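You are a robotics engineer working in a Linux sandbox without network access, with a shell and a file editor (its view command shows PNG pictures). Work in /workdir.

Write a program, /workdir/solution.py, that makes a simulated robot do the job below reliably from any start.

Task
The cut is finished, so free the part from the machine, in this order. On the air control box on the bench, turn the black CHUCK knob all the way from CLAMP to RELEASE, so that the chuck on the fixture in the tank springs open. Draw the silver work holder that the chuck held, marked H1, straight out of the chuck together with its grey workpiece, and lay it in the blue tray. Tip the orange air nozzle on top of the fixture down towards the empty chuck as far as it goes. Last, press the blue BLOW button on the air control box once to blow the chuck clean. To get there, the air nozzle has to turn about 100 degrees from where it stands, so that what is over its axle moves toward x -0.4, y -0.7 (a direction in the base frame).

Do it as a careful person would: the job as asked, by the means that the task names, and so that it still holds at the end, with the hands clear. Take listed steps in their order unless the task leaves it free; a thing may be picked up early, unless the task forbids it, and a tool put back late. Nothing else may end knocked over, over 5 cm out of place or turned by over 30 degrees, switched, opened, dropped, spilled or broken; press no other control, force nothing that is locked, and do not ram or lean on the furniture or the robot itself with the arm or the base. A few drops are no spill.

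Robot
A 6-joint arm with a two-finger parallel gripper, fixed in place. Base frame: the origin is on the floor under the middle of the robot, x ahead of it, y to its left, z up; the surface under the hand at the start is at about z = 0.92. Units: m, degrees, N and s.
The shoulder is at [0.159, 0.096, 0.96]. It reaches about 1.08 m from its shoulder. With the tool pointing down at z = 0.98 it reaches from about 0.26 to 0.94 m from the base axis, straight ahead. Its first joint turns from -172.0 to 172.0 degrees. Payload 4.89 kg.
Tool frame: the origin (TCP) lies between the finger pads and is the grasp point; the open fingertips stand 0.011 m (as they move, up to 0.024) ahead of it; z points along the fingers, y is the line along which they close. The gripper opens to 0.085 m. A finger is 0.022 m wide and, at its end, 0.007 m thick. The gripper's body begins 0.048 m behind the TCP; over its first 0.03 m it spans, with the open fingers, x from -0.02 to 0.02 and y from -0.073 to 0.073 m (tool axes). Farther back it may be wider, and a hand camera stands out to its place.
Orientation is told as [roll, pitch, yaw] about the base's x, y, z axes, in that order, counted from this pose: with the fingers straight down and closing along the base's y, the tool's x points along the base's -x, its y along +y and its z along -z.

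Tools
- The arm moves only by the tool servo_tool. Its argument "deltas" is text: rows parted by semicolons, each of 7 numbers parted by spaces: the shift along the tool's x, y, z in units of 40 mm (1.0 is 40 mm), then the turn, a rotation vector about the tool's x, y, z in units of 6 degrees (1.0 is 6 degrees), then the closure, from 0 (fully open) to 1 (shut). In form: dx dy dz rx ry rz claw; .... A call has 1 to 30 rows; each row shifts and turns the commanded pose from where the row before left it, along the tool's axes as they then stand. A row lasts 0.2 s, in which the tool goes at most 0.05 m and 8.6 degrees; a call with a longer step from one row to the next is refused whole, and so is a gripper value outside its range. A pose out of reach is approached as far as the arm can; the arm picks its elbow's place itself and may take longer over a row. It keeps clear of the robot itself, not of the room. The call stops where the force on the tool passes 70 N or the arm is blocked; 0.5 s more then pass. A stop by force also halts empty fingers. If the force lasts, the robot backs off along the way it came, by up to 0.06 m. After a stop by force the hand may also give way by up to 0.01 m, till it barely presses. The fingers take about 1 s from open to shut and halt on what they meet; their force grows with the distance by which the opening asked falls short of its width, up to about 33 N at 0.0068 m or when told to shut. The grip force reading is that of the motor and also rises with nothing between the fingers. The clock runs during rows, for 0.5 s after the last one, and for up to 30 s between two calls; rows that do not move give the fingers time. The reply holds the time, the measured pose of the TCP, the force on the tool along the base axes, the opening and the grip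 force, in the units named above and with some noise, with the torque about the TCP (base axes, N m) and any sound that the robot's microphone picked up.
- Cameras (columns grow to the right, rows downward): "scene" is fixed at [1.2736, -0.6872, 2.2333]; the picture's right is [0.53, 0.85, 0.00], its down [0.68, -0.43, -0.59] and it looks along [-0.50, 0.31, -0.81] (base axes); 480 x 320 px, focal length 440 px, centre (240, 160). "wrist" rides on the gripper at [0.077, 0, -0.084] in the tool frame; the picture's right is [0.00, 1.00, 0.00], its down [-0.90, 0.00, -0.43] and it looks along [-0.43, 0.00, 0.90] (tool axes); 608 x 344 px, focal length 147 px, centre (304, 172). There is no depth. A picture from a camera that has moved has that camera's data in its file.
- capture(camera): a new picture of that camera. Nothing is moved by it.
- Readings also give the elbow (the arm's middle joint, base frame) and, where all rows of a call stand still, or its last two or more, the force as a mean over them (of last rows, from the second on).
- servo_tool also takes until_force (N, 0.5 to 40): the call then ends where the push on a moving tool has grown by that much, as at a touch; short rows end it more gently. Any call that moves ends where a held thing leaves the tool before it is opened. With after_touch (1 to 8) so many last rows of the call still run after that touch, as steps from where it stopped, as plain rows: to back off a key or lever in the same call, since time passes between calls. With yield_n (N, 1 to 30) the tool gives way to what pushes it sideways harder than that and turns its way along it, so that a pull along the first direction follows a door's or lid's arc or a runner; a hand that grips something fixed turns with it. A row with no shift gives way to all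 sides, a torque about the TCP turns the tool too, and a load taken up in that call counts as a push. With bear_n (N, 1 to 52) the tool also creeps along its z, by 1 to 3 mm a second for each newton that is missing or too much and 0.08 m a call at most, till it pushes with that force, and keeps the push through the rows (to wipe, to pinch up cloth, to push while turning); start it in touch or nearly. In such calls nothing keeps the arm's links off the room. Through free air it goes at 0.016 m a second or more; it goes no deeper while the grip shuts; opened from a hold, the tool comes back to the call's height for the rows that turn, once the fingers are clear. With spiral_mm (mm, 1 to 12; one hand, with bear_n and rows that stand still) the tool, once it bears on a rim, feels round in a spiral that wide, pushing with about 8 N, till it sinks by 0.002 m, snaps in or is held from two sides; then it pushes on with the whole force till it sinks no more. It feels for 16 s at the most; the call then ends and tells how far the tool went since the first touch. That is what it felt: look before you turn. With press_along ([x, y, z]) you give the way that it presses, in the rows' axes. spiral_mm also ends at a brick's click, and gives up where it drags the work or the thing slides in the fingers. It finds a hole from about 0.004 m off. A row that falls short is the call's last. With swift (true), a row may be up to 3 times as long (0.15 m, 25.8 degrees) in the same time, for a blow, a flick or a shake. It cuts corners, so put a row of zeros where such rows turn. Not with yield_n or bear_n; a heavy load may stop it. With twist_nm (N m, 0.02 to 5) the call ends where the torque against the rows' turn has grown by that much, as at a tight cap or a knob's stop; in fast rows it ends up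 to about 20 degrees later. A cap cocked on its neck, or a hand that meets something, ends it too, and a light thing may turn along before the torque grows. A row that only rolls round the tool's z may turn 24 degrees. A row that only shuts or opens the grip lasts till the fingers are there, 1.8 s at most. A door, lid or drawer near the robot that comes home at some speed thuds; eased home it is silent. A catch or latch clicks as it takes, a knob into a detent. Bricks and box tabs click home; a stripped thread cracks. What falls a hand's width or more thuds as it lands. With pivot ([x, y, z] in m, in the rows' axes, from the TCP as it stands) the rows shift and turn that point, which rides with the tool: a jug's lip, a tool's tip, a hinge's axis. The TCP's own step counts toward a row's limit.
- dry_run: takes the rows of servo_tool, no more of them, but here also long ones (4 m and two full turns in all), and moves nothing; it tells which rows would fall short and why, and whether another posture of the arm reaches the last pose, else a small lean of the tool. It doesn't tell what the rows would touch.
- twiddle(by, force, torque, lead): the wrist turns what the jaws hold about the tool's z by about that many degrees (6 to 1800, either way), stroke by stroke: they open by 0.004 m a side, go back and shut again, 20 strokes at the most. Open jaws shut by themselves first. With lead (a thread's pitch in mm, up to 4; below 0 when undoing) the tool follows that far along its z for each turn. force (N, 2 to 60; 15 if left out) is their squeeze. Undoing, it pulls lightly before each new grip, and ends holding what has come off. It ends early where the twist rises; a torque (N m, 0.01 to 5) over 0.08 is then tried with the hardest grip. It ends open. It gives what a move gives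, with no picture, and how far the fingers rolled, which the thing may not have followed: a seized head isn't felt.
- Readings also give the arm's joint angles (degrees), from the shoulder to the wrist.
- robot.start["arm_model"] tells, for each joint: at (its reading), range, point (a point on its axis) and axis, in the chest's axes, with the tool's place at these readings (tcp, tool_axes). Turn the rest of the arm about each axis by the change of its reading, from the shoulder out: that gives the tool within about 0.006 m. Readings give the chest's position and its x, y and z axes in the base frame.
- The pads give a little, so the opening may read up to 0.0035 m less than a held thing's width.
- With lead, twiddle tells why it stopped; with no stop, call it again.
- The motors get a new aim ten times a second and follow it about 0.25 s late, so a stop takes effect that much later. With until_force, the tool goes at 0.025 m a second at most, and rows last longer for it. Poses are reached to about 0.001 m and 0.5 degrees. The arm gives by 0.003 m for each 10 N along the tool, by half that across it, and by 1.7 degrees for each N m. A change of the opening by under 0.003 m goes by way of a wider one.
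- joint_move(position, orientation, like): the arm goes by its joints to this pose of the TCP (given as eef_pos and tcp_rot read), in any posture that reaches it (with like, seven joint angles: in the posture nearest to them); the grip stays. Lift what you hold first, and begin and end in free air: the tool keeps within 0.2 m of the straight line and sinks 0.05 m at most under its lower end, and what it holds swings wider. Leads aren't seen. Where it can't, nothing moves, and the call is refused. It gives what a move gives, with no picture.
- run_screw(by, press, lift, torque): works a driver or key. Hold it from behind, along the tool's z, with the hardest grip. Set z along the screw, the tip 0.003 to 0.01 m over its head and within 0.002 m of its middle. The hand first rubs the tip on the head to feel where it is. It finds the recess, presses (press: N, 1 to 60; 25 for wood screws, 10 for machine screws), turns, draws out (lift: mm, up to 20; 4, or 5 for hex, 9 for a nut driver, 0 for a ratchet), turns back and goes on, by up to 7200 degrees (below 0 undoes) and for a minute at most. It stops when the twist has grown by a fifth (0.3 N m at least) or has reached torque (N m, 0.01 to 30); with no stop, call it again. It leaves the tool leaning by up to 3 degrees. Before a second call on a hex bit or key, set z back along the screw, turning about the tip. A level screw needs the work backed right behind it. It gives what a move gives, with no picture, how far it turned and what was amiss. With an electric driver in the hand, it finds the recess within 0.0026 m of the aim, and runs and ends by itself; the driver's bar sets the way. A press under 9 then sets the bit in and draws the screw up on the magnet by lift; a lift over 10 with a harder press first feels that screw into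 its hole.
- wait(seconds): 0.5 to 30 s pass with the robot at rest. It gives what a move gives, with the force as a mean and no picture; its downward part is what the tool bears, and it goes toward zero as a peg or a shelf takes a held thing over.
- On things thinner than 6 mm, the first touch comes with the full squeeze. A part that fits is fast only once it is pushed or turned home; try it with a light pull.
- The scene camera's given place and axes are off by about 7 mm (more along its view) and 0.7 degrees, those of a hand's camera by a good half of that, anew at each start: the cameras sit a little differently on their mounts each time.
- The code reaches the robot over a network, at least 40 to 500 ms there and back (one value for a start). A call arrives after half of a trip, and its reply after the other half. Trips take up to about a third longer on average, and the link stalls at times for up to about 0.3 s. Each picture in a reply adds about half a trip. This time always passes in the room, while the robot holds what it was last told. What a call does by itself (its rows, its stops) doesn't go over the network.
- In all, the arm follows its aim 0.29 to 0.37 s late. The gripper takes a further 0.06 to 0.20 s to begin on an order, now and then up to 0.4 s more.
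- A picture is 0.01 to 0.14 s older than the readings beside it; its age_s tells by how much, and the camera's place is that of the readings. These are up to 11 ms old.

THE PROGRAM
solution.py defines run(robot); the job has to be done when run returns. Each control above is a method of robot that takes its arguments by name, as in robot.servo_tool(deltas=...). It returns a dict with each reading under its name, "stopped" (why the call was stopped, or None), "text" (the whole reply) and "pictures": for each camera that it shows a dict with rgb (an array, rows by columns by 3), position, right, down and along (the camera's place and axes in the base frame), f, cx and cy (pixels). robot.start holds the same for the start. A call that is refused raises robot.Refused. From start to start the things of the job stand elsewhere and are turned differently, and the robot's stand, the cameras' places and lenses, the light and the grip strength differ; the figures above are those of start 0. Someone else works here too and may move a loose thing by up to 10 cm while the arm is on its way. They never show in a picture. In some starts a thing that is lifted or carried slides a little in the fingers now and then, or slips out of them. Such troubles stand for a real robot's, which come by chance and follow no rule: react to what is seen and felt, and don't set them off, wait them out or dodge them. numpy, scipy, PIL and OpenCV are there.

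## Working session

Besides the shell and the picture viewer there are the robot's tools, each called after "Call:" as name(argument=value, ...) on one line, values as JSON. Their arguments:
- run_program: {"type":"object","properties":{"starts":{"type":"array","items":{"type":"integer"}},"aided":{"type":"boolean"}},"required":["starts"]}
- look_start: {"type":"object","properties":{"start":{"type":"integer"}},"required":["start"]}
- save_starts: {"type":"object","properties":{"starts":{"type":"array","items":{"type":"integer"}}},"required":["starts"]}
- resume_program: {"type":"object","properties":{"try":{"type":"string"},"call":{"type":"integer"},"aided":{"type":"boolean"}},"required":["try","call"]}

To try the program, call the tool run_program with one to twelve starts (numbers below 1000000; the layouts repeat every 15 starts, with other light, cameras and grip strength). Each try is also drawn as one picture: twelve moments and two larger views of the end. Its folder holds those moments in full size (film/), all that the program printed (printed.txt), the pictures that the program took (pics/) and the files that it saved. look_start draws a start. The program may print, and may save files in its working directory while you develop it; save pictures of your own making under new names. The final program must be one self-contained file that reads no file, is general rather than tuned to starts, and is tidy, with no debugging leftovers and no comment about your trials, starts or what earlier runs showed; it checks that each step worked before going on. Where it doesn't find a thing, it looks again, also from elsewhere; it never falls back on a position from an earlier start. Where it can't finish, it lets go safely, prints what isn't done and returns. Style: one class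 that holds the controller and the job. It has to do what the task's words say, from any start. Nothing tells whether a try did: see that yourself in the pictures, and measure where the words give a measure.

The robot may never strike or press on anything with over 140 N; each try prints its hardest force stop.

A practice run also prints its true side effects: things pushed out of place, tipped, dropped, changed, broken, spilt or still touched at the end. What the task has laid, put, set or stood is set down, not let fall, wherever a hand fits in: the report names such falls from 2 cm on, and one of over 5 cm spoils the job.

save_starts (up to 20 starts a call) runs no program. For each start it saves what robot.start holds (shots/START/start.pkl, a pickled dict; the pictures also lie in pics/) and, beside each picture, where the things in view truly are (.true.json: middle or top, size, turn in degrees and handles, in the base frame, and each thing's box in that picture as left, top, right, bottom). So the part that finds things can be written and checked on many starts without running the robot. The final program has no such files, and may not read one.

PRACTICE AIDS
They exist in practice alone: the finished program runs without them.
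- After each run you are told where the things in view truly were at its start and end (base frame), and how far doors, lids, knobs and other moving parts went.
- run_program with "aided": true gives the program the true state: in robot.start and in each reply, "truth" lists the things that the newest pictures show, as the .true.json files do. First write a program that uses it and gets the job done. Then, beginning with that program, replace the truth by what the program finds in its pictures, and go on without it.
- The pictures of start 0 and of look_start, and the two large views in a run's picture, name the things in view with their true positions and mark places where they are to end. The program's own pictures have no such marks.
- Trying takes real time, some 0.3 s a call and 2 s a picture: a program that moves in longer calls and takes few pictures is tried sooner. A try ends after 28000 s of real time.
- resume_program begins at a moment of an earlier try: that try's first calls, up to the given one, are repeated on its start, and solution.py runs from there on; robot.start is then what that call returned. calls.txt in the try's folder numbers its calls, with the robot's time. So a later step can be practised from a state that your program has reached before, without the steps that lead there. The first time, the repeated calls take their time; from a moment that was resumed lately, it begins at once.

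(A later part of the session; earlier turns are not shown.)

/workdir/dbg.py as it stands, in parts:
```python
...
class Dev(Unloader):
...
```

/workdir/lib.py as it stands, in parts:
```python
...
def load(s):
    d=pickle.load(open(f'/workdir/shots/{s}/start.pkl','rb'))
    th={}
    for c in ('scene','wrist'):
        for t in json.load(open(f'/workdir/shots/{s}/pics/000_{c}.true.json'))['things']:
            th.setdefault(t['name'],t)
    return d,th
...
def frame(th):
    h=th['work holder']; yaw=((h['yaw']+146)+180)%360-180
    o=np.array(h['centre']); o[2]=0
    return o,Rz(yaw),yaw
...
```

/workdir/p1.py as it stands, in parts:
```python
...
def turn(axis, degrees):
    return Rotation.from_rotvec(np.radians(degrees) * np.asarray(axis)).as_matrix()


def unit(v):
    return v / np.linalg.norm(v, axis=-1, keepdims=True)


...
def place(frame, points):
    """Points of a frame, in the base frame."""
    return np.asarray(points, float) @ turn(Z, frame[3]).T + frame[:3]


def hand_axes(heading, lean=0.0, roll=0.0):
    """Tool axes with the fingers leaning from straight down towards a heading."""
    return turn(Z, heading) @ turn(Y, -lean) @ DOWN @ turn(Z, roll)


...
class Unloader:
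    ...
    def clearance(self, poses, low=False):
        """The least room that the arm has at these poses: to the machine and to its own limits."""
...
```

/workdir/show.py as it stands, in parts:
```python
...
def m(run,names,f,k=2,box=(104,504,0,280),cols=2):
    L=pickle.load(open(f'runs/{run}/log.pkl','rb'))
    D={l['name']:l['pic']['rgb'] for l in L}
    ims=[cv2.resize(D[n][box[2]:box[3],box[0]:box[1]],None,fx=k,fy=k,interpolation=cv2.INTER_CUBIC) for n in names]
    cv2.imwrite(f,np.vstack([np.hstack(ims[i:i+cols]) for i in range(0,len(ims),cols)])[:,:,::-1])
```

```bash
cd /workdir && cat p2.py && cat dbg.py && cat exp.py && cat off.py && cat show.py
```

```text
    def search(self, spot, name, views):
        """Spot a thing in these views, or else look round for it from high up."""
        places = [None] + [self.shoulder + turn(Z, pan) @ [0.42, 0, 0.34]
                           for pan in (0, 40, 80, 20, -40, -80)]
        for p in places:
            if p is not None:
                goal = p, hand_axes(bearing(p - self.shoulder))
                start = self.aim = self.pose()
                up = self.gate(start, p[2], 0.6)
                self.follow(self.between(start, up) + self.between(up, goal, swing=True), rest=2)
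                views = (self.look(camera) for camera in ("wrist", "scene"))
            for view in views:
                frame = spot(view)
                if frame is not None:
                    return frame
        raise RuntimeError(f"the {name} was not found")

    def adjust(self, frame, height, misses, calibrate, scale):
        """Fit a frame, and the camera's mount if asked, so that its misses (pixels) vanish."""
        def residuals(x):
            if calibrate:
                self.mount = x[5:].copy()
            leeway = [0.004, 1.0] + [0.006] * 3 + [0.6] * 3
            errors = misses(x[:4]) - x[4]
            errors = np.sign(errors) * scale * np.sqrt(np.log1p((errors / scale) ** 2))
            return np.r_[errors, np.r_[x[2] - height, x[4], self.mount] / leeway]

        x = np.r_[frame, 0.0, self.mount if calibrate else []]
        x = least_squares(residuals, x, x_scale="jac", max_nfev=30).x
        residuals(x)
        return x[:4], np.median(np.abs(misses(x[:4]) - x[4]))

    def nozzle_outline(self, view):
        """Pixels round the orange patch that lies nearest to where the nozzle is expected."""
        _, labels, stats, middles = cv2.connectedComponentsWithStats(
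            np.uint8(self.mask(view, "orange")))
        origin, rays = self.rays(view, middles[1:])
        aside = np.linalg.norm(np.cross(self.machine[:3] - origin, rays), axis=1)
        weights = stats[1:, cv2.CC_STAT_AREA] * (aside < 0.07)
        if not (weights > 20).any():
            return np.zeros((0, 2))
        patch = cv2.resize(np.float32(labels == 1 + weights.argmax()), None, fx=4, fy=4) > 0.5
        rings, _ = cv2.findContours(np.uint8(patch), cv2.RETR_EXTERNAL, cv2.CHAIN_APPROX_NONE)
        pixels = (max(rings, key=len)[::5, 0] + 0.5) / 4 - 0.5
        return pixels[self.sample(view["hidden"], pixels, 1) == 0]

    def nozzle_misses(self, view, outline, frame, angle=0.0):
        """How far, in pixels, the outline lies from that of a nozzle tipped by this angle."""
        spout = chain(SPOUT)
        spout[:, :3] = spout[:, :3] @ turn(NOZZLE_AXIS, angle).T
        balls = np.vstack([spout, chain(SOCKET)])
        origin, rays = self.rays(view, outline)
        aside = np.linalg.norm(np.cross(place(frame, balls[:, :3]) - origin, rays[:, None]), axis=2)
        return (aside - balls[:, 3]).min(1) * view["f"] / np.linalg.norm(frame[:3] - origin)

    def contrast(self, view, lines, frames):
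        """For each frame, how sharply the picture changes across these level lines."""
        grey = np.sqrt(view["rgb"].mean(2))
        total = 0.0
        for a, b in lines:
            across = 0.0012 * unit(np.cross(np.subtract(b, a), Z))
            pairs = np.linspace(a, b, 16)[:, None] + [across, -across]
            pixels = self.project(view, np.array([place(frame, pairs) for frame in frames]))
            shown = self.sample(view["hidden"], pixels, 1).max(2) == 0
            change = np.abs(np.diff(self.sample(grey, pixels))[..., 0])
            total = total + (np.sqrt(change) * shown).mean(1)
        return total / len(lines)

    def fit_machine(self, views, calibrate):
        """Place the machine by the nozzle's outline and turn it by the holder's sides."""
        outlines = [(view, self.nozzle_outline(view)) for view in views]
        outlines = [(view, outline) for view, outline in outlines if len(outline) > 20]
        if len(outlines) < 3:
            return False
        frame, miss = self.adjust(self.machine, NOZZLE_Z, lambda f: np.concatenate(
            [self.nozzle_misses(view, outline, f) for view, outline in outlines]), calibrate, 1.0)
        trials = [np.r_[place(frame, X * shift), frame[3] + yaw]
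                  for shift in np.linspace(-0.001, 0.001, 3) for yaw in np.arange(-7, 7, 0.1)]
        holders = [np.r_[place(trial, CHUCK_MOUTH + BALANCE), trial[3]] for trial in trials]
        scores = np.mean([self.contrast(view, HOLDER_SIDES, holders) for view in views], axis=0)
        self.machine = trials[int(scores.argmax())]
        self.dbg('machine', miss, frame[3], scores.max(), np.median(scores))
        return miss < 1.2 and scores.max() > 1.3 * np.median(scores)

    def plate_edge(self, view, a, b, reach):
        """Pixels, within reach of the line from a to b, at which the white plate begins."""
        points = np.linspace(a, b, 42)[1:-1]
        pixels = self.project(view, points)
        across = unit(self.project(view, points + 1e-3 * (b - a)) - pixels)[:, ::-1] * [1, -1]
        scans = pixels[:, None] + across[:, None] * np.arange(-reach, reach, 0.25)[:, None]
        rise = gaussian_filter1d(self.sample(view["rgb"].min(2), scans), 3, order=1, mode="nearest")
        near_peak = np.abs(np.arange(rise.shape[1]) - rise.argmax(1)[:, None]) < 7
        weights = np.maximum(rise - 0.6 * rise.max(1, keepdims=True), 1e-9) * near_peak
        good = (self.sample(view["hidden"], scans, 1).max(1) == 0) & (rise.max(1) > 0.012)
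        return ((scans * weights[..., None]).sum(1) / weights.sum(1, keepdims=True))[good]

    def fit_box(self, views):
        """Place the box, and calibrate the wrist camera, by the edges of the white plate."""
        def misses(frame):
            corners, errors = place(frame, PLATE), []
            for view, i, pixels in edges:
                origin, axes = self.camera(view)
                line = np.cross(corners[i - 1] - origin, corners[i] - origin) @ axes
                flat = pixels - [view["cx"] - 0.5, view["cy"] - 0.5]
                errors.append((flat @ line[:2] + view["f"] * line[2]) / np.hypot(*line[:2]))
            return np.concatenate(errors)

        for reach in (10, 6, 3, 3):
            corners = place(self.box, PLATE)
            edges = [(view, i, self.plate_edge(view, corners[i - 1], corners[i], reach))
                     for view in views for i in range(4)]
            if sum(len(pixels) for _, _, pixels in edges) < 50 * len(views):
                return False
            self.box, miss = self.adjust(self.box, PLATE_Z, misses, len(views) > 2, reach / 8)
        self.dbg('box', miss, [len(e[2]) for e in edges])
        return miss < 0.4

    def knob_angle(self, view):
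        """How far the knob stands from CLAMP towards RELEASE, by its dark shape on the plate."""
        ring = np.array([turn(Z, a) @ X for a in range(0, 360, 15)])
        skirt = np.vstack([0.015 * ring, 0.015 * ring + 0.004 * Z])
        around = self.project(view, place(self.box, np.vstack([0.023 * ring + z * Z for z in (0, 0.028)])))
        corner, zoom = around.min(0), 120 / np.ptp(around, axis=0).max()
        pixels = corner + np.mgrid[:120, :120][::-1].transpose(1, 2, 0) / zoom
        light = self.sample(view["rgb"].min(2), pixels)

        def shape(*parts):
            image = np.zeros((120, 120), np.uint8)
            for part in parts:
                outline = (self.project(view, place(self.box, part)) - corner) * zoom
                cv2.fillConvexPoly(image, cv2.convexHull(np.int32(outline.round())), 1)
            return image > 0

        angles = np.arange(-20, 111)
        shapes = np.array([shape(skirt, FIN @ turn(Z, angle).T) for angle in angles])
        swept = shapes.any(0) & (self.sample(view["hidden"], pixels, 1) == 0)
        dark = np.clip(0.65 * np.percentile(light, 70) - light, -0.15, 0.15) * swept
        return angles[(shapes * dark).sum((1, 2)).argmax()]

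    def nozzle_angle(self, view):
        """How far the nozzle is tipped."""
        outline = self.nozzle_outline(view)
        if len(outline) < 20:
            raise RuntimeError("the nozzle can't be seen")
        angles = np.arange(-10, 116)
        misses = [np.abs(self.nozzle_misses(view, outline, self.machine, a)) for a in angles]
        return angles[np.minimum(misses, 4).mean(1).argmin()]

    def over_machine(self, x, y, z, heading):
        return [(place(self.machine, [x, y, z]), hand_axes(self.machine[3] - 45, lean, -45 - heading))
                for lean in (0, 10, 20)]

    def leans(self, least):
        """Headings and leans with which the hand may work on the box, the most upright first."""
        return [(self.box[3] + heading, lean)
                for lean in range(least, 51, 5) for heading in (10, 0, 20, 30)]

    def over_box(self, x, z, roll, least=0):
        return [(place(self.box, [x, 0, z]), hand_axes(heading, lean, roll))
                for heading, lean in self.leans(least)]

    def survey(self):
        """Find the fixture and the box, roughly from afar and then exactly from close by."""
        start = [self.view(self.robot.start["pictures"][c], c) for c in ("scene", "wrist")]
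        for views in (start, []):
            self.machine = self.search(self.spot_machine, "fixture", views)
            fixture = [self.look_from(self.over_machine(*spot)) for spot in (
                (-0.02, -0.05, 0.14, 0), (0, -0.04, 0.08, -80), (0, 0.02, 0.08, 90), (0, -0.06, 0.08, 90))]
            if self.fit_machine(fixture, calibrate=True):
                break
        else:
            raise RuntimeError("the fixture could not be measured")
        for views in (start, []):
            self.box = self.search(self.spot_box, "control box", views)
            close = [self.look_from(self.over_box(-0.13, 0.12, 0))]
            seen = self.spot_box(close[0])
            self.box = self.box if seen is None else seen
            self.fit_box(close)
            close += [self.look_from(self.over_box(*spot)) for spot in (
                (-0.02, 0.11, -95), (-0.02, 0.09, 0, 30), (-0.02, 0.11, 95))]
            if self.fit_box(close) and self.fit_machine(fixture, calibrate=False):
                break
        else:
            raise RuntimeError("the control box could not be measured")
        self.dbg('knob', [self.knob_angle(v) for v in close])


import pickle, time, traceback
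np.set_printoptions(precision=4, suppress=True, linewidth=200)
class Dev(Unloader):
    log = []
    def dbg(self, *a): print('   ', *[np.round(x, 4) if isinstance(x, (float, np.floating)) else x for x in a])
    def look(self, camera="wrist"):
        pic = self.robot.capture(camera=camera)["pictures"][camera]
        self.log.append(dict(name=str(len(self.log)), pic=pic, camera=camera, held=self.held, mount=self.mount, box=self.box, machine=self.machine, tray=self.tray, pose=self.pose()))
        print('    pic', len(self.log) - 1)
        return self.view(pic, camera)
    def follow(self, poses, step=0.03, rest=0, **guard):
        goal = poses[-1] if poses else self.aim
        cl = self.clearance(poses) if poses and self.machine is not None else 0
        try: return super().follow(poses, step, rest, **guard)
        finally:
            r = self.reading; p, R = self.pose()
            fr = np.zeros(4) if self.machine is None else self.box if self.box is not None and np.linalg.norm(p - self.box[:3]) < .2 else self.machine
            f = lambda v, k=1, n=1: np.round(turn(Z, -fr[3]) @ np.array(v) * k, n).tolist()
            extra = [l[:110] for l in r['text'].split('\n') if l.split(':')[0] not in ('t','eef_pos','tcp_rot','wrist_force','wrist_torque','width','grip_force','joint angles','elbow','chest position','chest axes','mean force',"joints allow a turn about the tool's z of")]
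            print(r['t'], f(p - fr[:3], 1000), 'e', f(p - goal[0], 1000), '%.1f' % np.degrees(Rotation.from_matrix(R @ goal[1].T).magnitude()), 'lean %d' % round(np.degrees(np.arccos(-goal[1][2, 2].clip(-1, 1)))), 'cl %d' % (cl * 1000), 'F', f(self.force()), 'w', r['width'], r['grip_force'], *extra)
def run(robot):
    u = Dev(robot)
    try:
        u.survey()
        print('FIT', u.machine, u.box, u.mount)
        def pose(a, R, r=.0115, up=0): return place(u.box, turn(Z, a) @ [-r, .0045, .022 + up]) - R @ (TIP * [-1, -1, 1]), R
        h = u.choose(u.leans(30), lambda h: [pose(a, hand_axes(*h)) for a in (-20, 45, 100)]); R = hand_axes(*h); print(h[0] - u.box[3], h[1])
        u.travel(pose(-20, R, up=.06)); u.grip(1)
        p0 = pose(0, R)[0] + turn(Z, u.box[3]) @ [0, .005, 0]
        u.settle((p0, R)); u.look()
        for a in range(0, 125, 10):
            u.follow([pose(a, R)], rest=2)
            if a in (40, 90): u.look()
            if np.linalg.norm(u.force()) > 45: break
        u.look(); u.look('scene')
        u.move((u.pose()[0] - R[:, 2] * .02, R)); u.move((u.pose()[0] + Z * .05, R)); u.grip(0)
        print(u.knob_angle(u.look()))
        print(u.knob_angle(u.look_from(u.over_box(-.02, .11, 95))))
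        def bp(R, up): return place(u.box, BUTTON + [-.002, 0, up]) - R @ (TIP * [1, 0, 1]), R
        h = u.choose(u.leans(20), lambda h: [bp(hand_axes(*h), z) for z in (-.005, .07)]); R = hand_axes(*h); print(h[0] - u.box[3], h[1])
        u.travel(bp(R, .07)); u.grip(1); u.settle(bp(R, .004))
        for z in range(1, -11, -1):
            u.follow([bp(R, z * .001)], rest=2)
        u.look()
        u.follow([bp(R, .05)], rest=2); u.look()
    finally:
        pickle.dump(u.log, open('log.pkl', 'wb'))
import types,pickle,re
from lib import load,frame
exec(open('p1.py').read()+open('p2.py').read()+open('dbg.py').read())
def setup(run):
    s=int(re.search(r'start(\d+)',run).group(1));d,th=load(s%15);o,M,y=frame(th);u=Dev(types.SimpleNamespace(start=d))
    L=pickle.load(open(f'runs/{run}/log.pkl','rb'));V=[]
    for l in L: u.held=l.get('held');V.append(u.view(l['pic'],'wrist' if l['pic']['f']<200 else 'scene'))
    u.held=None
    return u,L,V,np.r_[o+M@[.0002,.1203,.988],y],np.r_[o+M@[.1487,.8643,.97],y]
def err(f,t): return np.r_[turn(Z,-t[3])@(f-t)[:3]*1000,f[3]-t[3]].round(2)
import pickle,cv2,numpy as np,sys
def m(run,names,f,k=2,box=(104,504,0,280),cols=2):
    L=pickle.load(open(f'runs/{run}/log.pkl','rb'))
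    D={l['name']:l['pic']['rgb'] for l in L}
    ims=[cv2.resize(D[n][box[2]:box[3],box[0]:box[1]],None,fx=k,fy=k,interpolation=cv2.INTER_CUBIC) for n in names]
    cv2.imwrite(f,np.vstack([np.hstack(ims[i:i+cols]) for i in range(0,len(ims),cols)])[:,:,::-1])
```

View /workdir/start0/pics/000_scene.png

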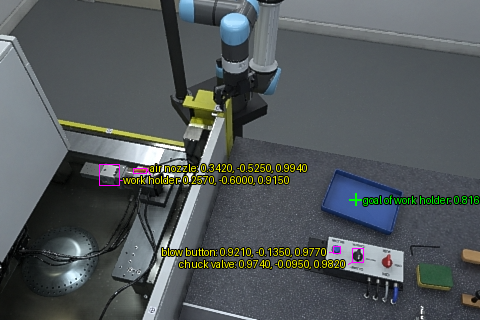

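```bash
cd /workdir && ls runs runs/* && cat runs/009_start13/printed.txt | cut -c1-220 && cat lib.py
```

```text
runs:
002_start5
003_start3
004_start9
005_start9
009_start13

runs/002_start5:
pics

runs/003_start3:
calls.txt
film
film.png
log.pkl
pics
printed.txt
solution.py

runs/004_start9:
calls.txt
film
film.png
log.pkl
pics
printed.txt
solution.py

runs/005_start9:
calls.txt
film
film.png
log.pkl
pics
printed.txt
solution.py

runs/009_start13:
calls.txt
film
film.png
log.pkl
pics
printed.txt
solution.py
4.3 [-20.1, -49.6, 138.7] e [-0.1, 0.4, -1.3] 0.3 lean 0 cl 105 F [0.6, -0.5, -0.3] w 0.0849 0.1
    pic 0
8.5 [0.6, -40.1, 82.4] e [0.6, -0.1, 2.4] 0.4 lean 20 cl 86 F [0.3, -0.1, -0.2] w 0.0849 0.1
    pic 1
17.3 [-0.8, 19.8, 77.8] e [-0.8, -0.2, -2.2] 0.3 lean 20 cl 65 F [0.3, -0.3, -0.0] w 0.0849 0.1
    pic 2
19.2 [-0.2, -58.9, 79.8] e [-0.2, 1.1, -0.2] 0.4 lean 20 cl 92 F [0.2, -0.6, 0.1] w 0.0849 0.0
    pic 3
    machine 0.4853 -0.4716 0.3396 0.0788
28.1 [-124.3, -0.5, 120.3] e [5.7, -0.5, 0.3] 0.4 lean 30 cl 26 F [0.4, 0.5, 0.2] w 0.0849 0.1
    pic 4
    box 0.1119 [40, 40, 35, 34]
33.0 [-21.2, -0.2, 111.7] e [-1.2, -0.2, 1.7] 0.4 lean 45 cl 30 F [0.4, -0.0, 0.1] w 0.0849 0.1
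    pic 5
37.0 [-20.5, -0.0, 90.0] e [-0.5, -0.0, 0.0] 0.4 lean 45 cl 32 F [-0.0, 0.1, -0.2] w 0.0849 0.0
    pic 6
40.9 [-19.6, 0.2, 110.4] e [0.4, 0.2, 0.4] 0.3 lean 45 cl 30 F [0.1, -0.0, -0.2] w 0.0849 0.1
    pic 7
    box 0.0163 [40, 40, 35, 34, 24, 40, 37, 40, 40, 40, 32, 27, 32, 0, 37, 40]
    machine 0.5825 -0.237 0.3352 0.0804
    knob [np.int64(5), np.int64(3), np.int64(1), np.int64(-5)]
FIT [ 0.6558 -0.0719  0.9857  0.163 ] [0.8051 0.6716 0.9691 0.0903] [ 0.0025 -0.     -0.0085  0.0914  0.1051 -0.2314]
20.0 40
45.7 [-34.1, 5.7, 94.0] e [-0.1, -0.9, 0.6] 0.1 lean 40 cl 21 F [-0.0, 0.1, -0.2] w 0.0849 0.1
48.2 [-34.1, 5.7, 93.9] e [-0.1, -0.9, 0.5] 0.1 lean 40 cl 0 F [-0.2, 0.1, -0.2] w 0.0 29.2
50.4 [-37.9, 8.2, 32.6] e [-1.6, 0.3, -0.8] 0.1 lean 40 cl 32 F [-0.2, 0.1, -0.1] w 0.0 29.4
51.7 [-36.6, 9.3, 32.6] e [-0.3, 1.4, -0.8] 0.3 lean 40 cl 32 F [-2.5, 0.5, -0.1] w 0.0 29.0
53.0 [-36.6, 8.9, 33.1] e [-0.3, 1.0, -0.3] 0.5 lean 40 cl 32 F [-2.7, 3.2, -2.3] w 0.0 28.9
54.4 [-37.1, 6.7, 34.0] e [-0.8, -1.2, 0.6] 0.1 lean 40 cl 32 F [-4.2, 3.1, -1.4] w 0.0 28.8
    pic 8
55.9 [-37.2, 4.6, 34.4] e [-0.9, 1.7, 1.0] 0.1 lean 40 cl 35 F [-6.4, 3.2, -0.3] w 0.0 28.5
57.2 [-37.2, 3.0, 34.3] e [-0.3, 2.1, 0.9] 0.3 lean 40 cl 36 F [-4.6, 7.1, 0.0] w 0.0 28.7
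58.5 [-37.2, 2.7, 34.2] e [-0.1, 4.0, 0.8] 0.6 lean 40 cl 37 F [-3.0, 11.0, 0.0] w 0.0 29.1
59.9 [-37.2, 2.0, 34.2] e [-0.2, 5.4, 0.8] 0.8 lean 40 cl 37 F [-0.9, 15.0, 0.3] w 0.0 28.7
61.2 [-37.0, 1.4, 34.3] e [-0.5, 6.9, 0.9] 1.0 lean 40 cl 37 F [-2.0, 17.4, 0.7] w 0.0 28.8
    pic 9
62.7 [-37.3, -0.2, 34.2] e [-1.7, 7.3, 0.8] 1.1 lean 40 cl 37 F [-3.2, 17.6, 0.6] w 0.0 29.2
64.1 [-37.5, -1.8, 34.4] e [-3.1, 7.5, 1.0] 1.0 lean 40 cl 37 F [-6.7, 16.6, -1.3] w 0.0 28.9
65.4 [-37.5, -3.9, 34.3] e [-4.6, 6.9, 0.9] 1.0 lean 40 cl 36 F [-10.7, 15.1, -2.1] w 0.0 28.6
66.7 [-37.4, -4.3, 34.4] e [-6.2, 7.8, 1.0] 1.0 lean 40 cl 36 F [-15.2, 14.1, -2.0] w 0.0 28.6
68.2 [-36.4, -6.1, 34.5] e [-7.1, 7.0, 1.1] 1.0 lean 40 cl 35 F [-18.7, 12.7, -1.2] w 0.0 29.1
    pic 10
69.7 [-36.1, -6.0, 34.5] e [-8.9, 7.7, 1.1] 1.1 lean 40 cl 33 F [-23.5, 11.3, -1.2] w 0.0 28.7
71.1 [-36.0, -6.0, 34.6] e [-10.9, 7.9, 1.2] 1.1 lean 40 cl 32 F [-31.5, 8.7, -1.8] w 0.0 28.7
72.4 [-36.0, -6.2, 34.7] e [-13.1, 7.6, 1.3] 1.2 lean 40 cl 30 F [-38.2, 7.9, -2.9] w 0.0 29.4
    pic 11
    pic 12
74.0 [-32.2, -18.9, 49.4] e [16.0, -8.3, -0.6] 1.3 lean 40 cl 44 F [-2.0, 2.5, -2.0] w 0.0 28.5
75.6 [-34.3, -18.9, 99.1] e [-2.1, 0.0, -0.3] 0.1 lean 40 cl 32 F [0.1, 0.1, 0.0] w 0.0 28.4
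77.9 [-34.3, -18.9, 99.1] e [-2.1, 0.0, -0.3] 0.1 lean 40 cl 0 F [-0.1, 0.0, 0.2] w 0.0852 0.0
    pic 13
43
81.9 [-18.7, 0.1, 111.3] e [1.3, 0.1, 1.3] 0.1 lean 45 cl 31 F [0.1, 0.2, -0.1] w 0.0852 0.0
    pic 14
68
20.0 35
85.9 [-13.7, -66.4, 107.3] e [0.7, 0.2, -0.7] 0.2 lean 35 cl 31 F [-0.3, -0.0, -0.1] w 0.0852 0.1
88.4 [-13.8, -66.4, 107.4] e [0.6, 0.2, -0.6] 0.3 lean 35 cl 0 F [-0.1, -0.1, 0.0] w 0.0 28.4
90.5 [-14.7, -67.0, 42.2] e [-0.3, -0.4, 0.2] 0.3 lean 35 cl 39 F [-0.1, -0.1, -0.3] w 0.0 28.7
91.9 [-15.1, -66.3, 42.1] e [-0.7, 0.3, 0.1] 0.2 lean 35 cl 39 F [-0.1, 0.1, -0.2] w 0.0 28.8
93.2 [-13.7, -66.6, 42.1] e [0.7, -0.0, 0.1] 0.2 lean 35 cl 39 F [-0.0, -0.1, -0.1] w 0.0 28.4
94.5 [-14.7, -67.1, 42.0] e [-0.3, -0.5, -0.0] 0.5 lean 35 cl 39 F [-0.2, -0.0, 0.1] w 0.0 28.6
95.9 [-14.8, -66.9, 38.9] e [-0.4, -0.3, -0.1] 0.3 lean 35 cl 39 F [0.2, -0.1, -0.2] w 0.0 29.3
97.2 [-14.6, -66.9, 38.3] e [-0.2, -0.3, 0.3] 0.3 lean 35 cl 38 F [0.3, 0.2, 0.4] w 0.0 25.9
98.5 [-15.3, -66.1, 36.8] e [-0.9, 0.5, -0.2] 0.3 lean 35 cl 38 F [0.2, 0.4, 1.0] w 0.0 25.6
99.9 [-15.2, -66.3, 36.3] e [-0.8, 0.3, 0.3] 0.3 lean 35 cl 38 F [0.3, 0.4, 1.4] w 0.0 26.0
101.2 [-15.2, -66.3, 35.8] e [-0.8, 0.3, 0.8] 0.3 lean 35 cl 38 F [0.3, 0.3, 1.9] w 0.0 25.6
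102.7 [-15.0, -66.2, 34.5] e [-0.6, 0.4, 0.5] 0.3 lean 35 cl 38 F [0.6, 0.6, 1.9] w 0.0 26.1 heard: click
104.0 [-15.2, -66.3, 33.3] e [-0.8, 0.3, 0.3] 0.3 lean 35 cl 38 F [0.7, 0.8, 2.7] w 0.0 25.7
105.3 [-15.2, -66.3, 33.3] e [-0.8, 0.3, 1.3] 0.3 lean 35 cl 37 F [0.7, 0.7, 3.0] w 0.0 26.4
106.7 [-15.2, -66.3, 33.0] e [-0.8, 0.3, 2.0] 0.4 lean 35 cl 37 F [0.8, 0.8, 3.9] w 0.0 26.4
108.0 [-15.3, -66.3, 32.9] e [-0.9, 0.3, 2.9] 0.5 lean 35 cl 37 F [0.9, 0.5, 5.7] w 0.0 26.1
109.3 [-15.2, -66.4, 32.9] e [-0.8, 0.2, 3.9] 0.5 lean 35 cl 37 F [0.2, 2.2, 7.0] w 0.0 26.3
110.6 [-15.2, -66.4, 32.8] e [-0.8, 0.2, 4.8] 0.5 lean 35 cl 37 F [0.1, 2.2, 8.5] w 0.0 25.8
    pic 15
112.3 [-16.0, -67.2, 88.5] e [-1.6, -0.6, 0.5] 0.2 lean 35 cl 37 F [0.1, 0.0, 0.3] w 0.0 29.0
    pic 16
import pickle,json,cv2,numpy as np
def load(s):
    d=pickle.load(open(f'/workdir/shots/{s}/start.pkl','rb'))
    th={}
    for c in ('scene','wrist'):
        for t in json.load(open(f'/workdir/shots/{s}/pics/000_{c}.true.json'))['things']:
            th.setdefault(t['name'],t)
    return d,th
def Rz(a):
    a=np.radians(a);return np.array([[np.cos(a),-np.sin(a),0],[np.sin(a),np.cos(a),0],[0,0,1]])
def frame(th):
    h=th['work holder']; yaw=((h['yaw']+146)+180)%360-180
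    o=np.array(h['centre']); o[2]=0
    return o,Rz(yaw),yaw
def ray(p,u,v):
    r=np.array(p['along'])+np.array(p['right'])*(u-p['cx'])/p['f']+np.array(p['down'])*(v-p['cy'])/p['f']
    return np.array(p['position']),r/np.linalg.norm(r)
def proj(p,X):
    d=np.atleast_2d(X)-np.array(p['position']); z=d@np.array(p['along'])
    return np.stack([p['cx']+p['f']*(d@np.array(p['right']))/z,p['cy']+p['f']*(d@np.array(p['down']))/z],-1)
def tri(rays):
    A=np.zeros((3,3));b=np.zeros(3)
    for o,r in rays:
        M=np.eye(3)-np.outer(r,r);A+=M;b+=M@o
    X=np.linalg.solve(A,b)
    return X,[round(float(np.linalg.norm(np.cross(X-o,r))),4) for o,r in rays]
def mray(s,c,u,v):
    d,th=load(s);o,R,_=frame(th);p,r=ray(d['pictures'][c],u,v)
    return R.T@(p-o),R.T@r
```

View /workdir/runs/005_start9/film.png

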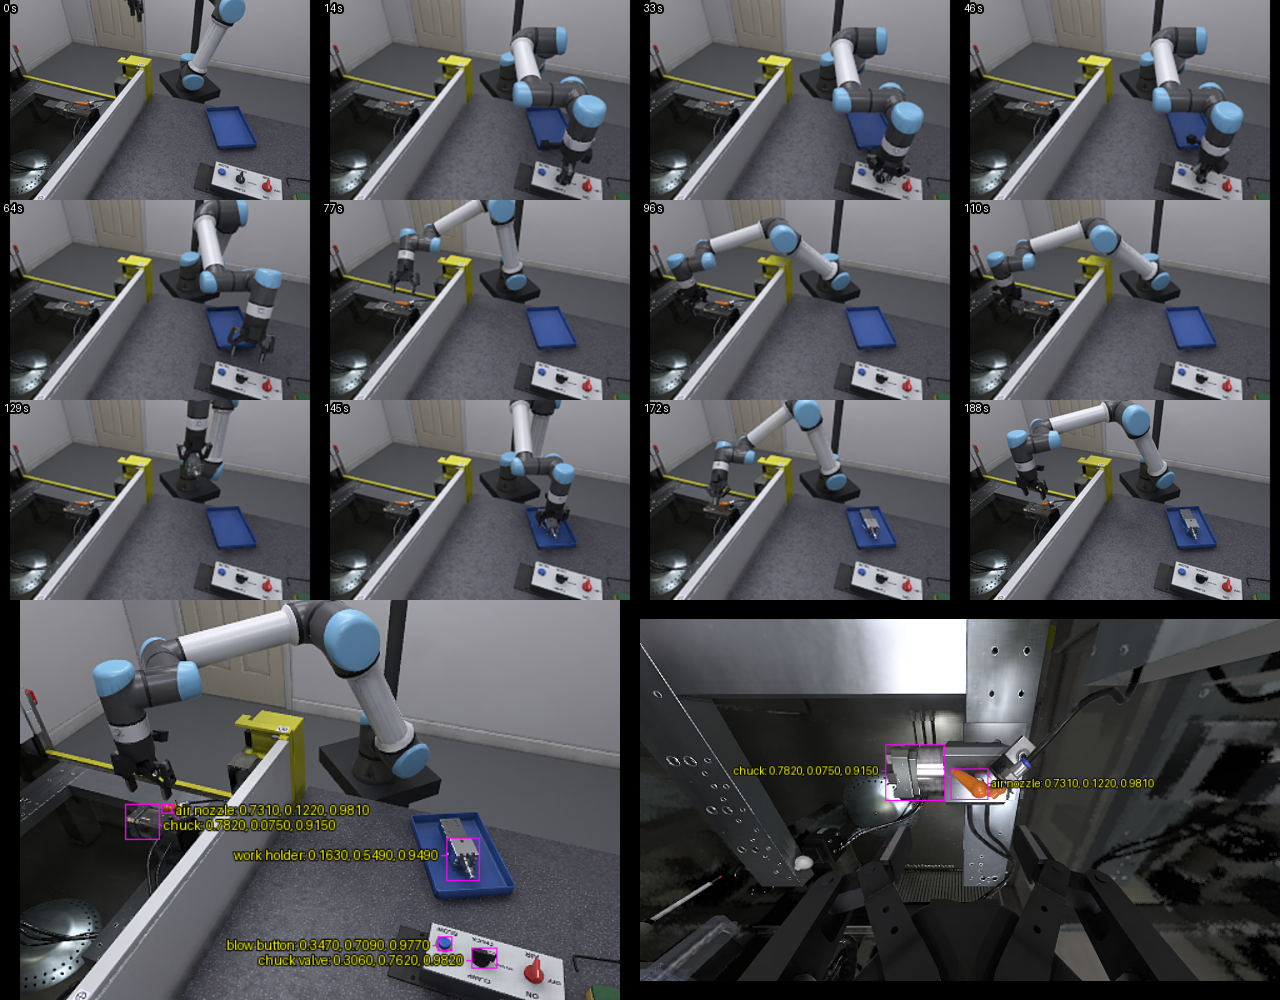

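```bash
cd /workdir && cat runs/005_start9/printed.txt | cut -c1-200 | head -150; python3 -c "
import json;d=json.load(open('shots/0/pics/000_scene.true.json'))
for t in d['things']: print(t)
print([k for k in d])"
```

```text
[-0.0, -53.6, 970.1] e [-0.6, 0.9, -1.8] [0.1, 0.0, 0.1] F [0.3, 0.1, 0.6] T [0.02, -0.01, -0.03] w 0.0849 0.0
[-0.0, -45.9, 910.6] e [-0.0, 0.7, -0.9] [0.0, -0.0, 0.1] F [0.0, -0.1, -0.3] T [0.05, 0.01, -0.01] w 0.0849 0.0
[-0.0, -45.9, 910.6] e [-0.0, 0.7, -0.9] [0.0, -0.0, 0.1] F [0.0, -0.0, 0.1] T [0.02, -0.04, -0.01] w 0.0498 20.9
[-0.0, -46.0, 913.0] e [0.0, 1.2, -2.9] [0.6, -0.2, 0.1] F [0.4, -0.4, -3.7] T [0.16, 0.01, -0.01] w 0.0498 20.6
[-0.0, -46.1, 915.5] e [0.2, 0.5, -2.9] [0.2, -0.1, 0.1] F [-0.2, -0.3, -6.6] T [0.04, -0.0, 0.01] w 0.0498 20.4
[-0.0, -46.0, 918.0] e [0.5, 0.5, -2.8] [0.2, -0.1, 0.1] F [-0.5, -0.1, -7.1] T [0.06, 0.03, 0.01] w 0.0498 20.7
[-0.0, -51.0, 918.0] e [0.5, 0.2, -1.5] [0.2, -0.1, 0.1] F [-0.0, -0.1, -6.8] T [0.02, -0.02, -0.02] w 0.0498 20.7
[-0.0, -61.0, 918.0] e [0.4, 0.5, -1.1] [0.2, -0.1, 0.1] F [-0.1, -0.1, -7.1] T [-0.06, 0.03, -0.02] w 0.0498 21.0
[0.0, -76.0, 918.0] e [0.7, 0.2, -1.0] [0.2, -0.1, 0.1] F [-0.3, -0.2, -7.3] T [0.01, 0.05, 0.0] w 0.0498 20.4
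[-0.0, -91.0, 918.0] e [0.8, 0.3, -1.2] [0.2, -0.1, 0.1] F [0.0, -0.1, -7.1] T [-0.01, -0.01, 0.01] w 0.0498 20.6
[0.0, -106.0, 918.0] e [-5.0, 15.7, 10.1] [0.1, -0.3, 0.2] F [-1.1, -0.4, -7.8] T [0.04, -0.01, 0.04] w 0.0498 21.5 the upper arm leant on something, up to 72 N hardest press of base, trunk or arm so 
[0.0, -121.0, 918.0] e [-9.9, 22.6, 18.3] [-0.2, -0.6, 0.2] F [-0.7, -0.7, -7.0] T [0.01, -0.01, 0.02] w 0.0498 21.0 the upper arm leant on something, up to 61 N hardest press of base, trunk or arm so
[-9.9, -98.4, 1036.3] e [0.5, -0.2, -0.1] [0.1, 0.0, 0.0] F [0.0, 0.3, -6.8] T [0.05, 0.01, -0.01] w 0.0498 20.6 hardest press of base, trunk or arm so far: 64 N stops so far: 2
[-100.0, -50.0, 1230.0] e [1.4, -0.6, 0.0] [0.1, 0.1, -0.0] F [-0.4, -0.3, -7.5] T [0.02, 0.01, 0.01] w 0.0498 21.0 hardest press of base, trunk or arm so far: 64 N stops so far: 2
[-140.0, 600.0, 1230.0] e [-0.5, -0.6, 0.4] [0.1, 0.0, -0.1] F [-0.0, 0.9, -7.0] T [0.02, -0.04, 0.0] w 0.0498 21.2 hardest press of base, trunk or arm so far: 64 N stops so far: 2
[-140.0, 799.0, 1100.0] e [-0.8, -0.0, -0.7] [0.1, 0.0, -0.1] F [0.2, 0.7, -7.2] T [0.01, -0.04, 0.02] w 0.0498 21.5 hardest press of base, trunk or arm so far: 64 N stops so far: 2
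[-140.0, 799.0, 1000.0] e [-0.6, 0.5, -0.3] [0.0, 0.0, -0.1] F [0.2, 0.1, -7.7] T [-0.01, -0.01, -0.01] w 0.0498 20.4 hardest press of base, trunk or arm so far: 64 N stops so far: 2
[-140.0, 799.0, 940.0] e [-0.9, -0.5, 11.5] [0.0, 0.0, -0.1] F [0.6, 0.1, -5.5] T [0.01, -0.02, -0.02] w 0.0498 20.2 hardest press of base, trunk or arm so far: 64 N stops so far: 2 stopped in row 19:
[-140.9, 798.5, 951.5] e [0.0, 0.0, 0.0] [0.0, 0.0, 0.0] F [-0.1, -0.2, -6.1] T [-0.01, -0.02, -0.03] w 0.0498 20.7 hardest press of base, trunk or arm so far: 64 N stops so far: 2
[-140.9, 798.5, 951.5] e [0.0, 0.0, 0.0] [0.0, 0.0, 0.0] F [-0.0, 0.1, -0.9] T [-0.02, 0.04, 0.02] w 0.0768 0.0 hardest press of base, trunk or arm so far: 64 N stops so far: 2
[-140.0, 799.0, 1080.0] e [0.7, -1.0, -0.7] [0.0, 0.0, 0.0] F [-0.6, -0.4, 0.4] T [0.03, -0.01, 0.01] w 0.085 0.1 hardest press of base, trunk or arm so far: 64 N stops so far: 2
[-140.0, 600.0, 1230.0] e [2.2, -0.0, -1.4] [0.0, 0.0, 0.1] F [0.8, -0.5, -0.5] T [-0.04, 0.03, -0.03] w 0.085 0.1 hardest press of base, trunk or arm so far: 64 N stops so far: 2
[-80.0, 50.0, 1230.0] e [1.8, -0.4, -0.9] [0.2, 0.0, 0.2] F [0.2, 0.2, -0.4] T [0.02, 0.05, -0.01] w 0.085 0.0 hardest press of base, trunk or arm so far: 64 N stops so far: 2
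[14.7, 119.0, 1076.4] e [2.5, 0.6, 0.3] [-0.1, 0.2, 0.0] F [-0.1, 0.8, 0.3] T [0.01, -0.03, 0.01] w 0.0002 15.6 hardest press of base, trunk or arm so far: 64 N stops so far: 2
[14.7, 119.0, 1026.4] e [2.1, 0.6, -0.6] [-0.1, 0.1, 0.0] F [0.1, 0.0, -0.2] T [-0.01, -0.04, 0.02] w 0.0002 15.8 hardest press of base, trunk or arm so far: 64 N stops so far: 2
[14.5, 114.1, 1024.3] e [1.8, 0.7, -0.5] [-0.1, 0.1, 0.0] F [0.1, -0.2, -0.0] T [0.02, -0.04, -0.02] w 0.0002 15.9 hardest press of base, trunk or arm so far: 64 N stops so far: 2
[13.7, 109.6, 1021.7] e [2.2, 0.3, -0.9] [-0.1, 0.1, 0.0] F [1.1, 0.5, 1.2] T [0.01, 0.01, -0.01] w 0.0002 15.7 hardest press of base, trunk or arm so far: 64 N stops so far: 2
[12.3, 105.5, 1018.5] e [1.9, 0.7, -0.3] [-0.1, 0.1, 0.0] F [1.8, 0.4, 1.2] T [-0.01, -0.06, 0.0] w 0.0002 15.7 hardest press of base, trunk or arm so far: 64 N stops so far: 2
[10.8, 101.0, 1014.8] e [2.0, 0.5, 0.1] [-0.1, 0.1, -0.1] F [0.5, 1.0, 0.9] T [0.01, -0.02, 0.0] w 0.0002 16.0 hardest press of base, trunk or arm so far: 64 N stops so far: 2
[9.4, 94.8, 1010.9] e [2.2, 0.1, -0.2] [-0.1, 0.1, 0.0] F [0.2, 0.4, 0.4] T [0.01, -0.01, 0.02] w 0.0002 15.6 hardest press of base, trunk or arm so far: 64 N stops so far: 2
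[7.7, 89.5, 1006.7] e [1.8, 0.2, -0.5] [-0.0, 0.1, -0.0] F [1.0, 0.5, 1.3] T [-0.03, -0.03, 0.03] w 0.0002 15.4 hardest press of base, trunk or arm so far: 64 N stops so far: 2
[5.6, 85.0, 1002.5] e [2.2, 0.9, 0.0] [-0.1, 0.1, 0.0] F [0.5, 0.2, 1.5] T [-0.01, -0.02, -0.03] w 0.0002 15.6 hardest press of base, trunk or arm so far: 64 N stops so far: 2
[2.9, 83.0, 998.3] e [2.0, 0.6, -0.5] [-0.1, 0.1, -0.1] F [1.2, 0.3, 1.4] T [0.01, 0.01, -0.04] w 0.0002 15.2 hardest press of base, trunk or arm so far: 64 N stops so far: 2
[-0.5, 83.9, 994.2] e [1.9, 0.0, -0.4] [-0.1, 0.1, -0.1] F [1.8, -2.9, 0.7] T [-0.03, -0.03, -0.01] w 0.0002 16.2 hardest press of base, trunk or arm so far: 64 N stops so far: 2
[-3.9, 85.6, 990.5] e [2.1, -0.5, -0.7] [-0.1, 0.2, -0.1] F [0.5, -2.4, 1.1] T [-0.01, -0.01, 0.0] w 0.0002 15.5 hardest press of base, trunk or arm so far: 64 N stops so far: 2
[-7.2, 88.1, 987.2] e [3.6, -1.4, 0.8] [-0.3, -0.1, -0.2] F [6.3, -7.3, 3.2] T [-0.04, -0.04, -0.1] w 0.0002 15.7 hardest press of base, trunk or arm so far: 64 N stops so far: 2
[-10.3, 91.3, 984.4] e [6.6, -4.7, 3.7] [-0.6, -0.4, -0.5] F [15.5, -16.5, 9.1] T [-0.03, -0.01, -0.01] w 0.0002 15.5 hardest press of base, trunk or arm so far: 64 N stops so far: 2 stopped in row 3:
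[-0.5, 83.9, 994.2] e [-0.2, 0.3, 0.6] [-0.0, -0.0, 0.1] F [-0.5, -0.1, -0.4] T [-0.04, -0.01, 0.01] w 0.0002 15.8 hardest press of base, trunk or arm so far: 64 N stops so far: 2
[-0.5, 83.9, 1054.2] e [-0.2, 0.2, 0.7] [-0.0, -0.0, 0.1] F [0.2, -0.2, 0.2] T [-0.04, 0.0, -0.03] w 0.0002 15.7 hardest press of base, trunk or arm so far: 64 N stops so far: 2
[20.0, 100.0, 1050.0] e [-0.3, 0.7, 1.0] [0.0, 0.0, 0.3] F [-0.3, 0.0, -0.1] T [-0.01, 0.02, 0.01] w 0.0853 0.1 hardest press of base, trunk or arm so far: 64 N stops so far: 2
{'name': 'chuck valve', 'centre': [0.974, -0.095, 0.982], 'handles': [[0.973, -0.094, 0.989]], 'moves': 'turns', 'axis': [0.0, 0.0, -1.0], 'pivot': [0.973, -0.094, 0.97], 'now': 90.0, 'shut_open': [0.0, 90.0], 'box': [352, 248, 363, 262]}
{'name': 'work holder', 'centre': [0.257, -0.6, 0.915], 'size': [0.05, 0.05, 0.1], 'yaw': 169.0, 'tilt': 90, 'foot_top_z': [0.89, 0.94], 'box': [99, 164, 119, 185]}
{'name': 'finished parts tray', 'top': [0.816, 0.071, 0.923], 'size': [0.22, 0.15], 'yaw': -146.0}
{'name': 'air nozzle', 'centre': [0.342, -0.525, 0.994], 'handles': [[0.342, -0.532, 0.999]], 'moves': 'turns', 'axis': [0.7, -0.39, -0.6], 'pivot': [0.342, -0.515, 0.988], 'now': 0.0, 'shut_open': [0.0, 100.0], 'box': [133, 168, 146, 173]}
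{'name': 'blow button', 'centre': [0.921, -0.135, 0.977], 'handles': [[0.921, -0.135, 0.982]], 'moves': 'slides', 'axis': [0.0, 0.0, -1.0], 'now': -0.0, 'shut_open': [0.0, 0.005], 'box': [333, 246, 340, 253]}
['time_s', 'things']
```

```bash
cd /workdir && python3 -c "
from show import m
m('009_start13',['4','5','6','7'],'pics/a.png',k=2,box=(104,504,0,280),cols=2)"
```

```text
(no output)
```

View /workdir/pics/a.png

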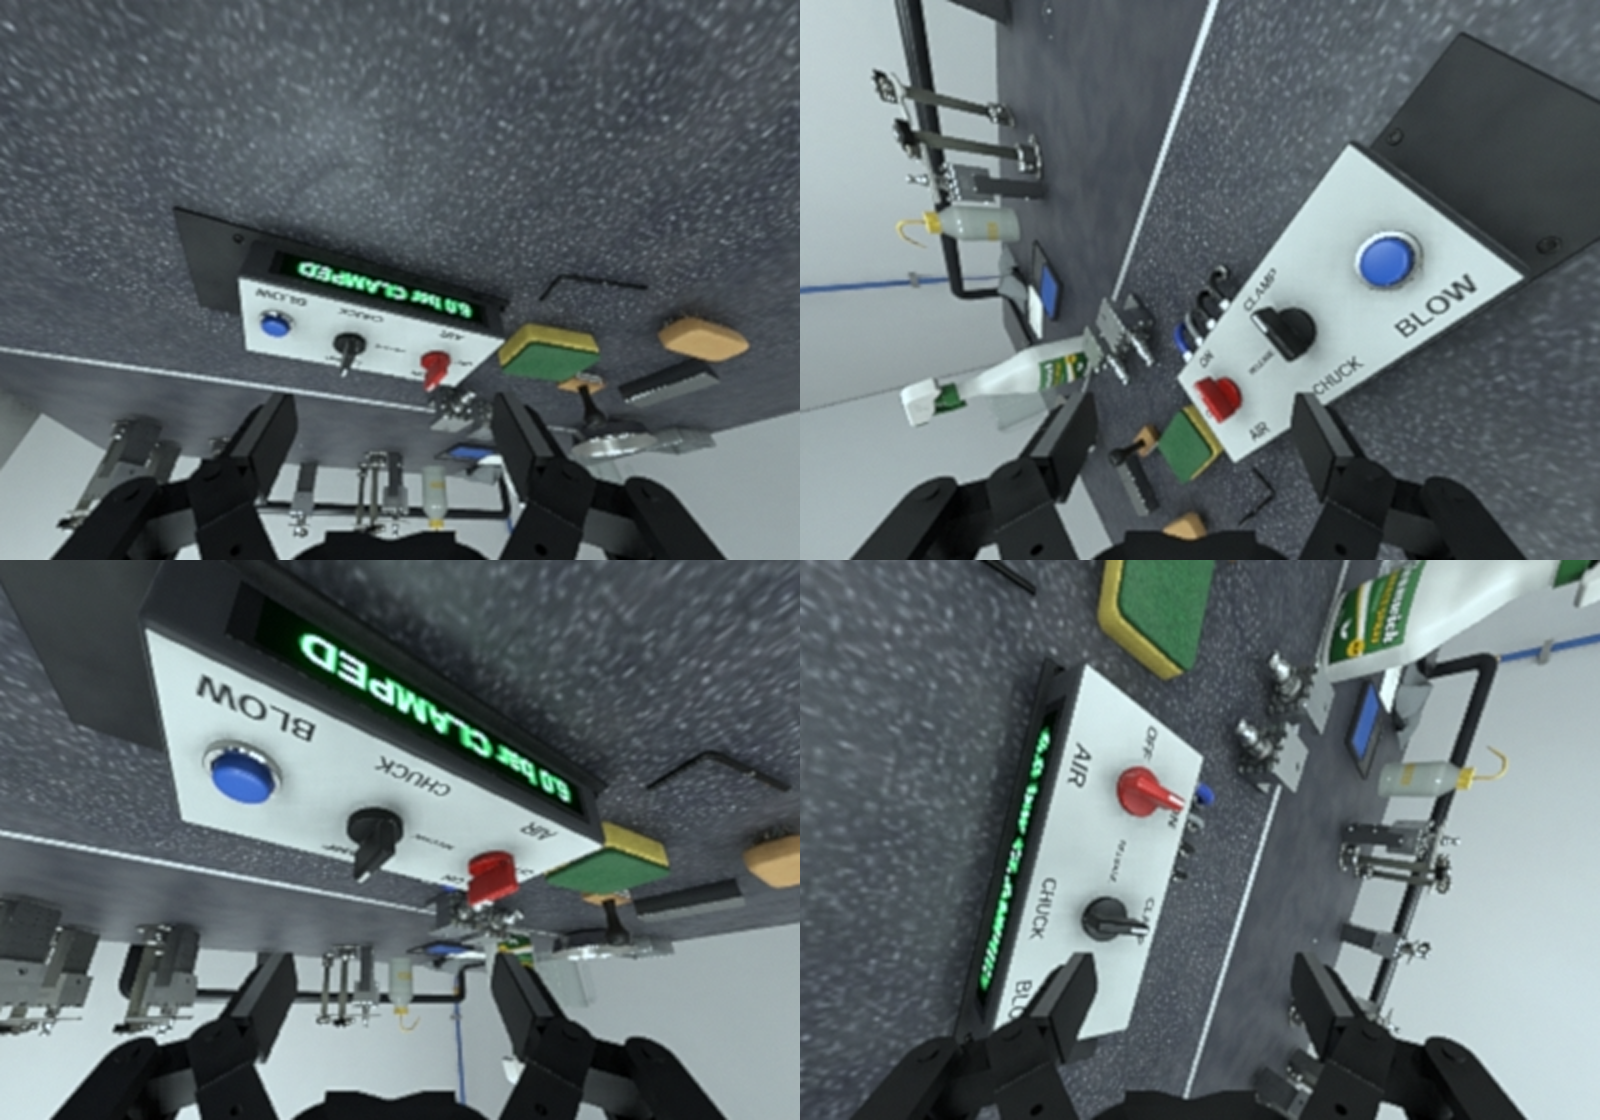

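```bash
cd /workdir && cat > k4.py <<'E'
from off import *
def mk(s):
    d,th=load(s);o,M,y=frame(th);u=Dev(types.SimpleNamespace(start=d))
    u.machine=np.r_[o+M@[.0002,.1203,.988],y];u.box=np.r_[o+M@[.1487,.8643,.97],y]
    t=th['finished parts tray'];u.tray=np.r_[t['top'][:2],.95,t['yaw']]
    return u
def fork(u,z,a):
    f=turn(Z,u.box[3]+a)@X; y=unit(np.cross(f,z)); R=np.stack([np.cross(y,z),y,z],1)
    return place(u.box,[0,0,.023])-.016*z,R
if __name__=='__main__':
  for s in range(15):
    u=mk(s);out=[]
    for need in (.025,.015,.008):
        best=None
        for h in range(0,91,10):
            for L in range(0,61,5):
                z=hand_axes(u.box[3]+h,L)[:,2]
                side=[np.degrees(np.arcsin(np.sin(np.radians(L))*abs(np.sin(np.radians(a-h))))) for a in (0,90)]
                if best and max(side)>=best[0]: continue
                c=u.clearance([fork(u,z,a) for a in (0,50,105)])
                if c>need: best=(round(max(side)),h,L,round(c*1000))
        out.append(best)
    print(s,(turn(Z,-u.box[3])@(u.shoulder-u.box[:3])).round(3),out)
E
python3 k4.py
```

```text
0 [-0.712 -0.579 -0.01 ] [(15, 40, 20, 37), (11, 40, 15, 21), (11, 40, 15, 21)]
1 [-0.812 -0.579 -0.01 ] [(26, 40, 35, 26), (26, 40, 35, 26), (23, 50, 30, 11)]
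2 [-0.813 -0.563 -0.01 ] [(26, 40, 35, 32), (23, 50, 30, 16), (23, 50, 30, 16)]
3 [-0.745 -0.522 -0.01 ] [(11, 40, 15, 27), (11, 40, 15, 27), (8, 50, 10, 9)]
4 [-0.712 -0.379 -0.01 ] [(0, 0, 0, 44), (0, 0, 0, 44), (0, 0, 0, 44)]
5 [-0.795 -0.621 -0.01 ] [(29, 40, 40, 31), (26, 40, 35, 19), (26, 40, 35, 19)]
6 [-0.795 -0.421 -0.01 ] [(11, 40, 15, 32), (8, 40, 10, 16), (8, 50, 10, 14)]
7 [-0.762 -0.614 -0.01 ] [(23, 40, 30, 26), (23, 50, 30, 24), (19, 50, 25, 10)]
8 [-0.762 -0.629 -0.01 ] [(26, 40, 35, 33), (23, 50, 30, 18), (23, 50, 30, 18)]
9 [-0.712 -0.365 -0.01 ] [(0, 0, 0, 48), (0, 0, 0, 48), (0, 0, 0, 48)]
10 [-0.712 -0.479 -0.01 ] [(4, 50, 5, 26), (4, 50, 5, 26), (0, 0, 0, 10)]
11 [-0.795 -0.421 -0.01 ] [(11, 40, 15, 32), (8, 40, 10, 16), (8, 50, 10, 14)]
12 [-0.663 -0.714 -0.01 ] [(29, 40, 40, 27), (26, 40, 35, 19), (26, 40, 35, 19)]
13 [-0.744 -0.671 -0.01 ] [(42, 20, 45, 26), (33, 40, 45, 16), (29, 40, 40, 11)]
14 [-0.762 -0.629 -0.01 ] [(26, 40, 35, 33), (23, 50, 30, 18), (23, 50, 30, 18)]
```

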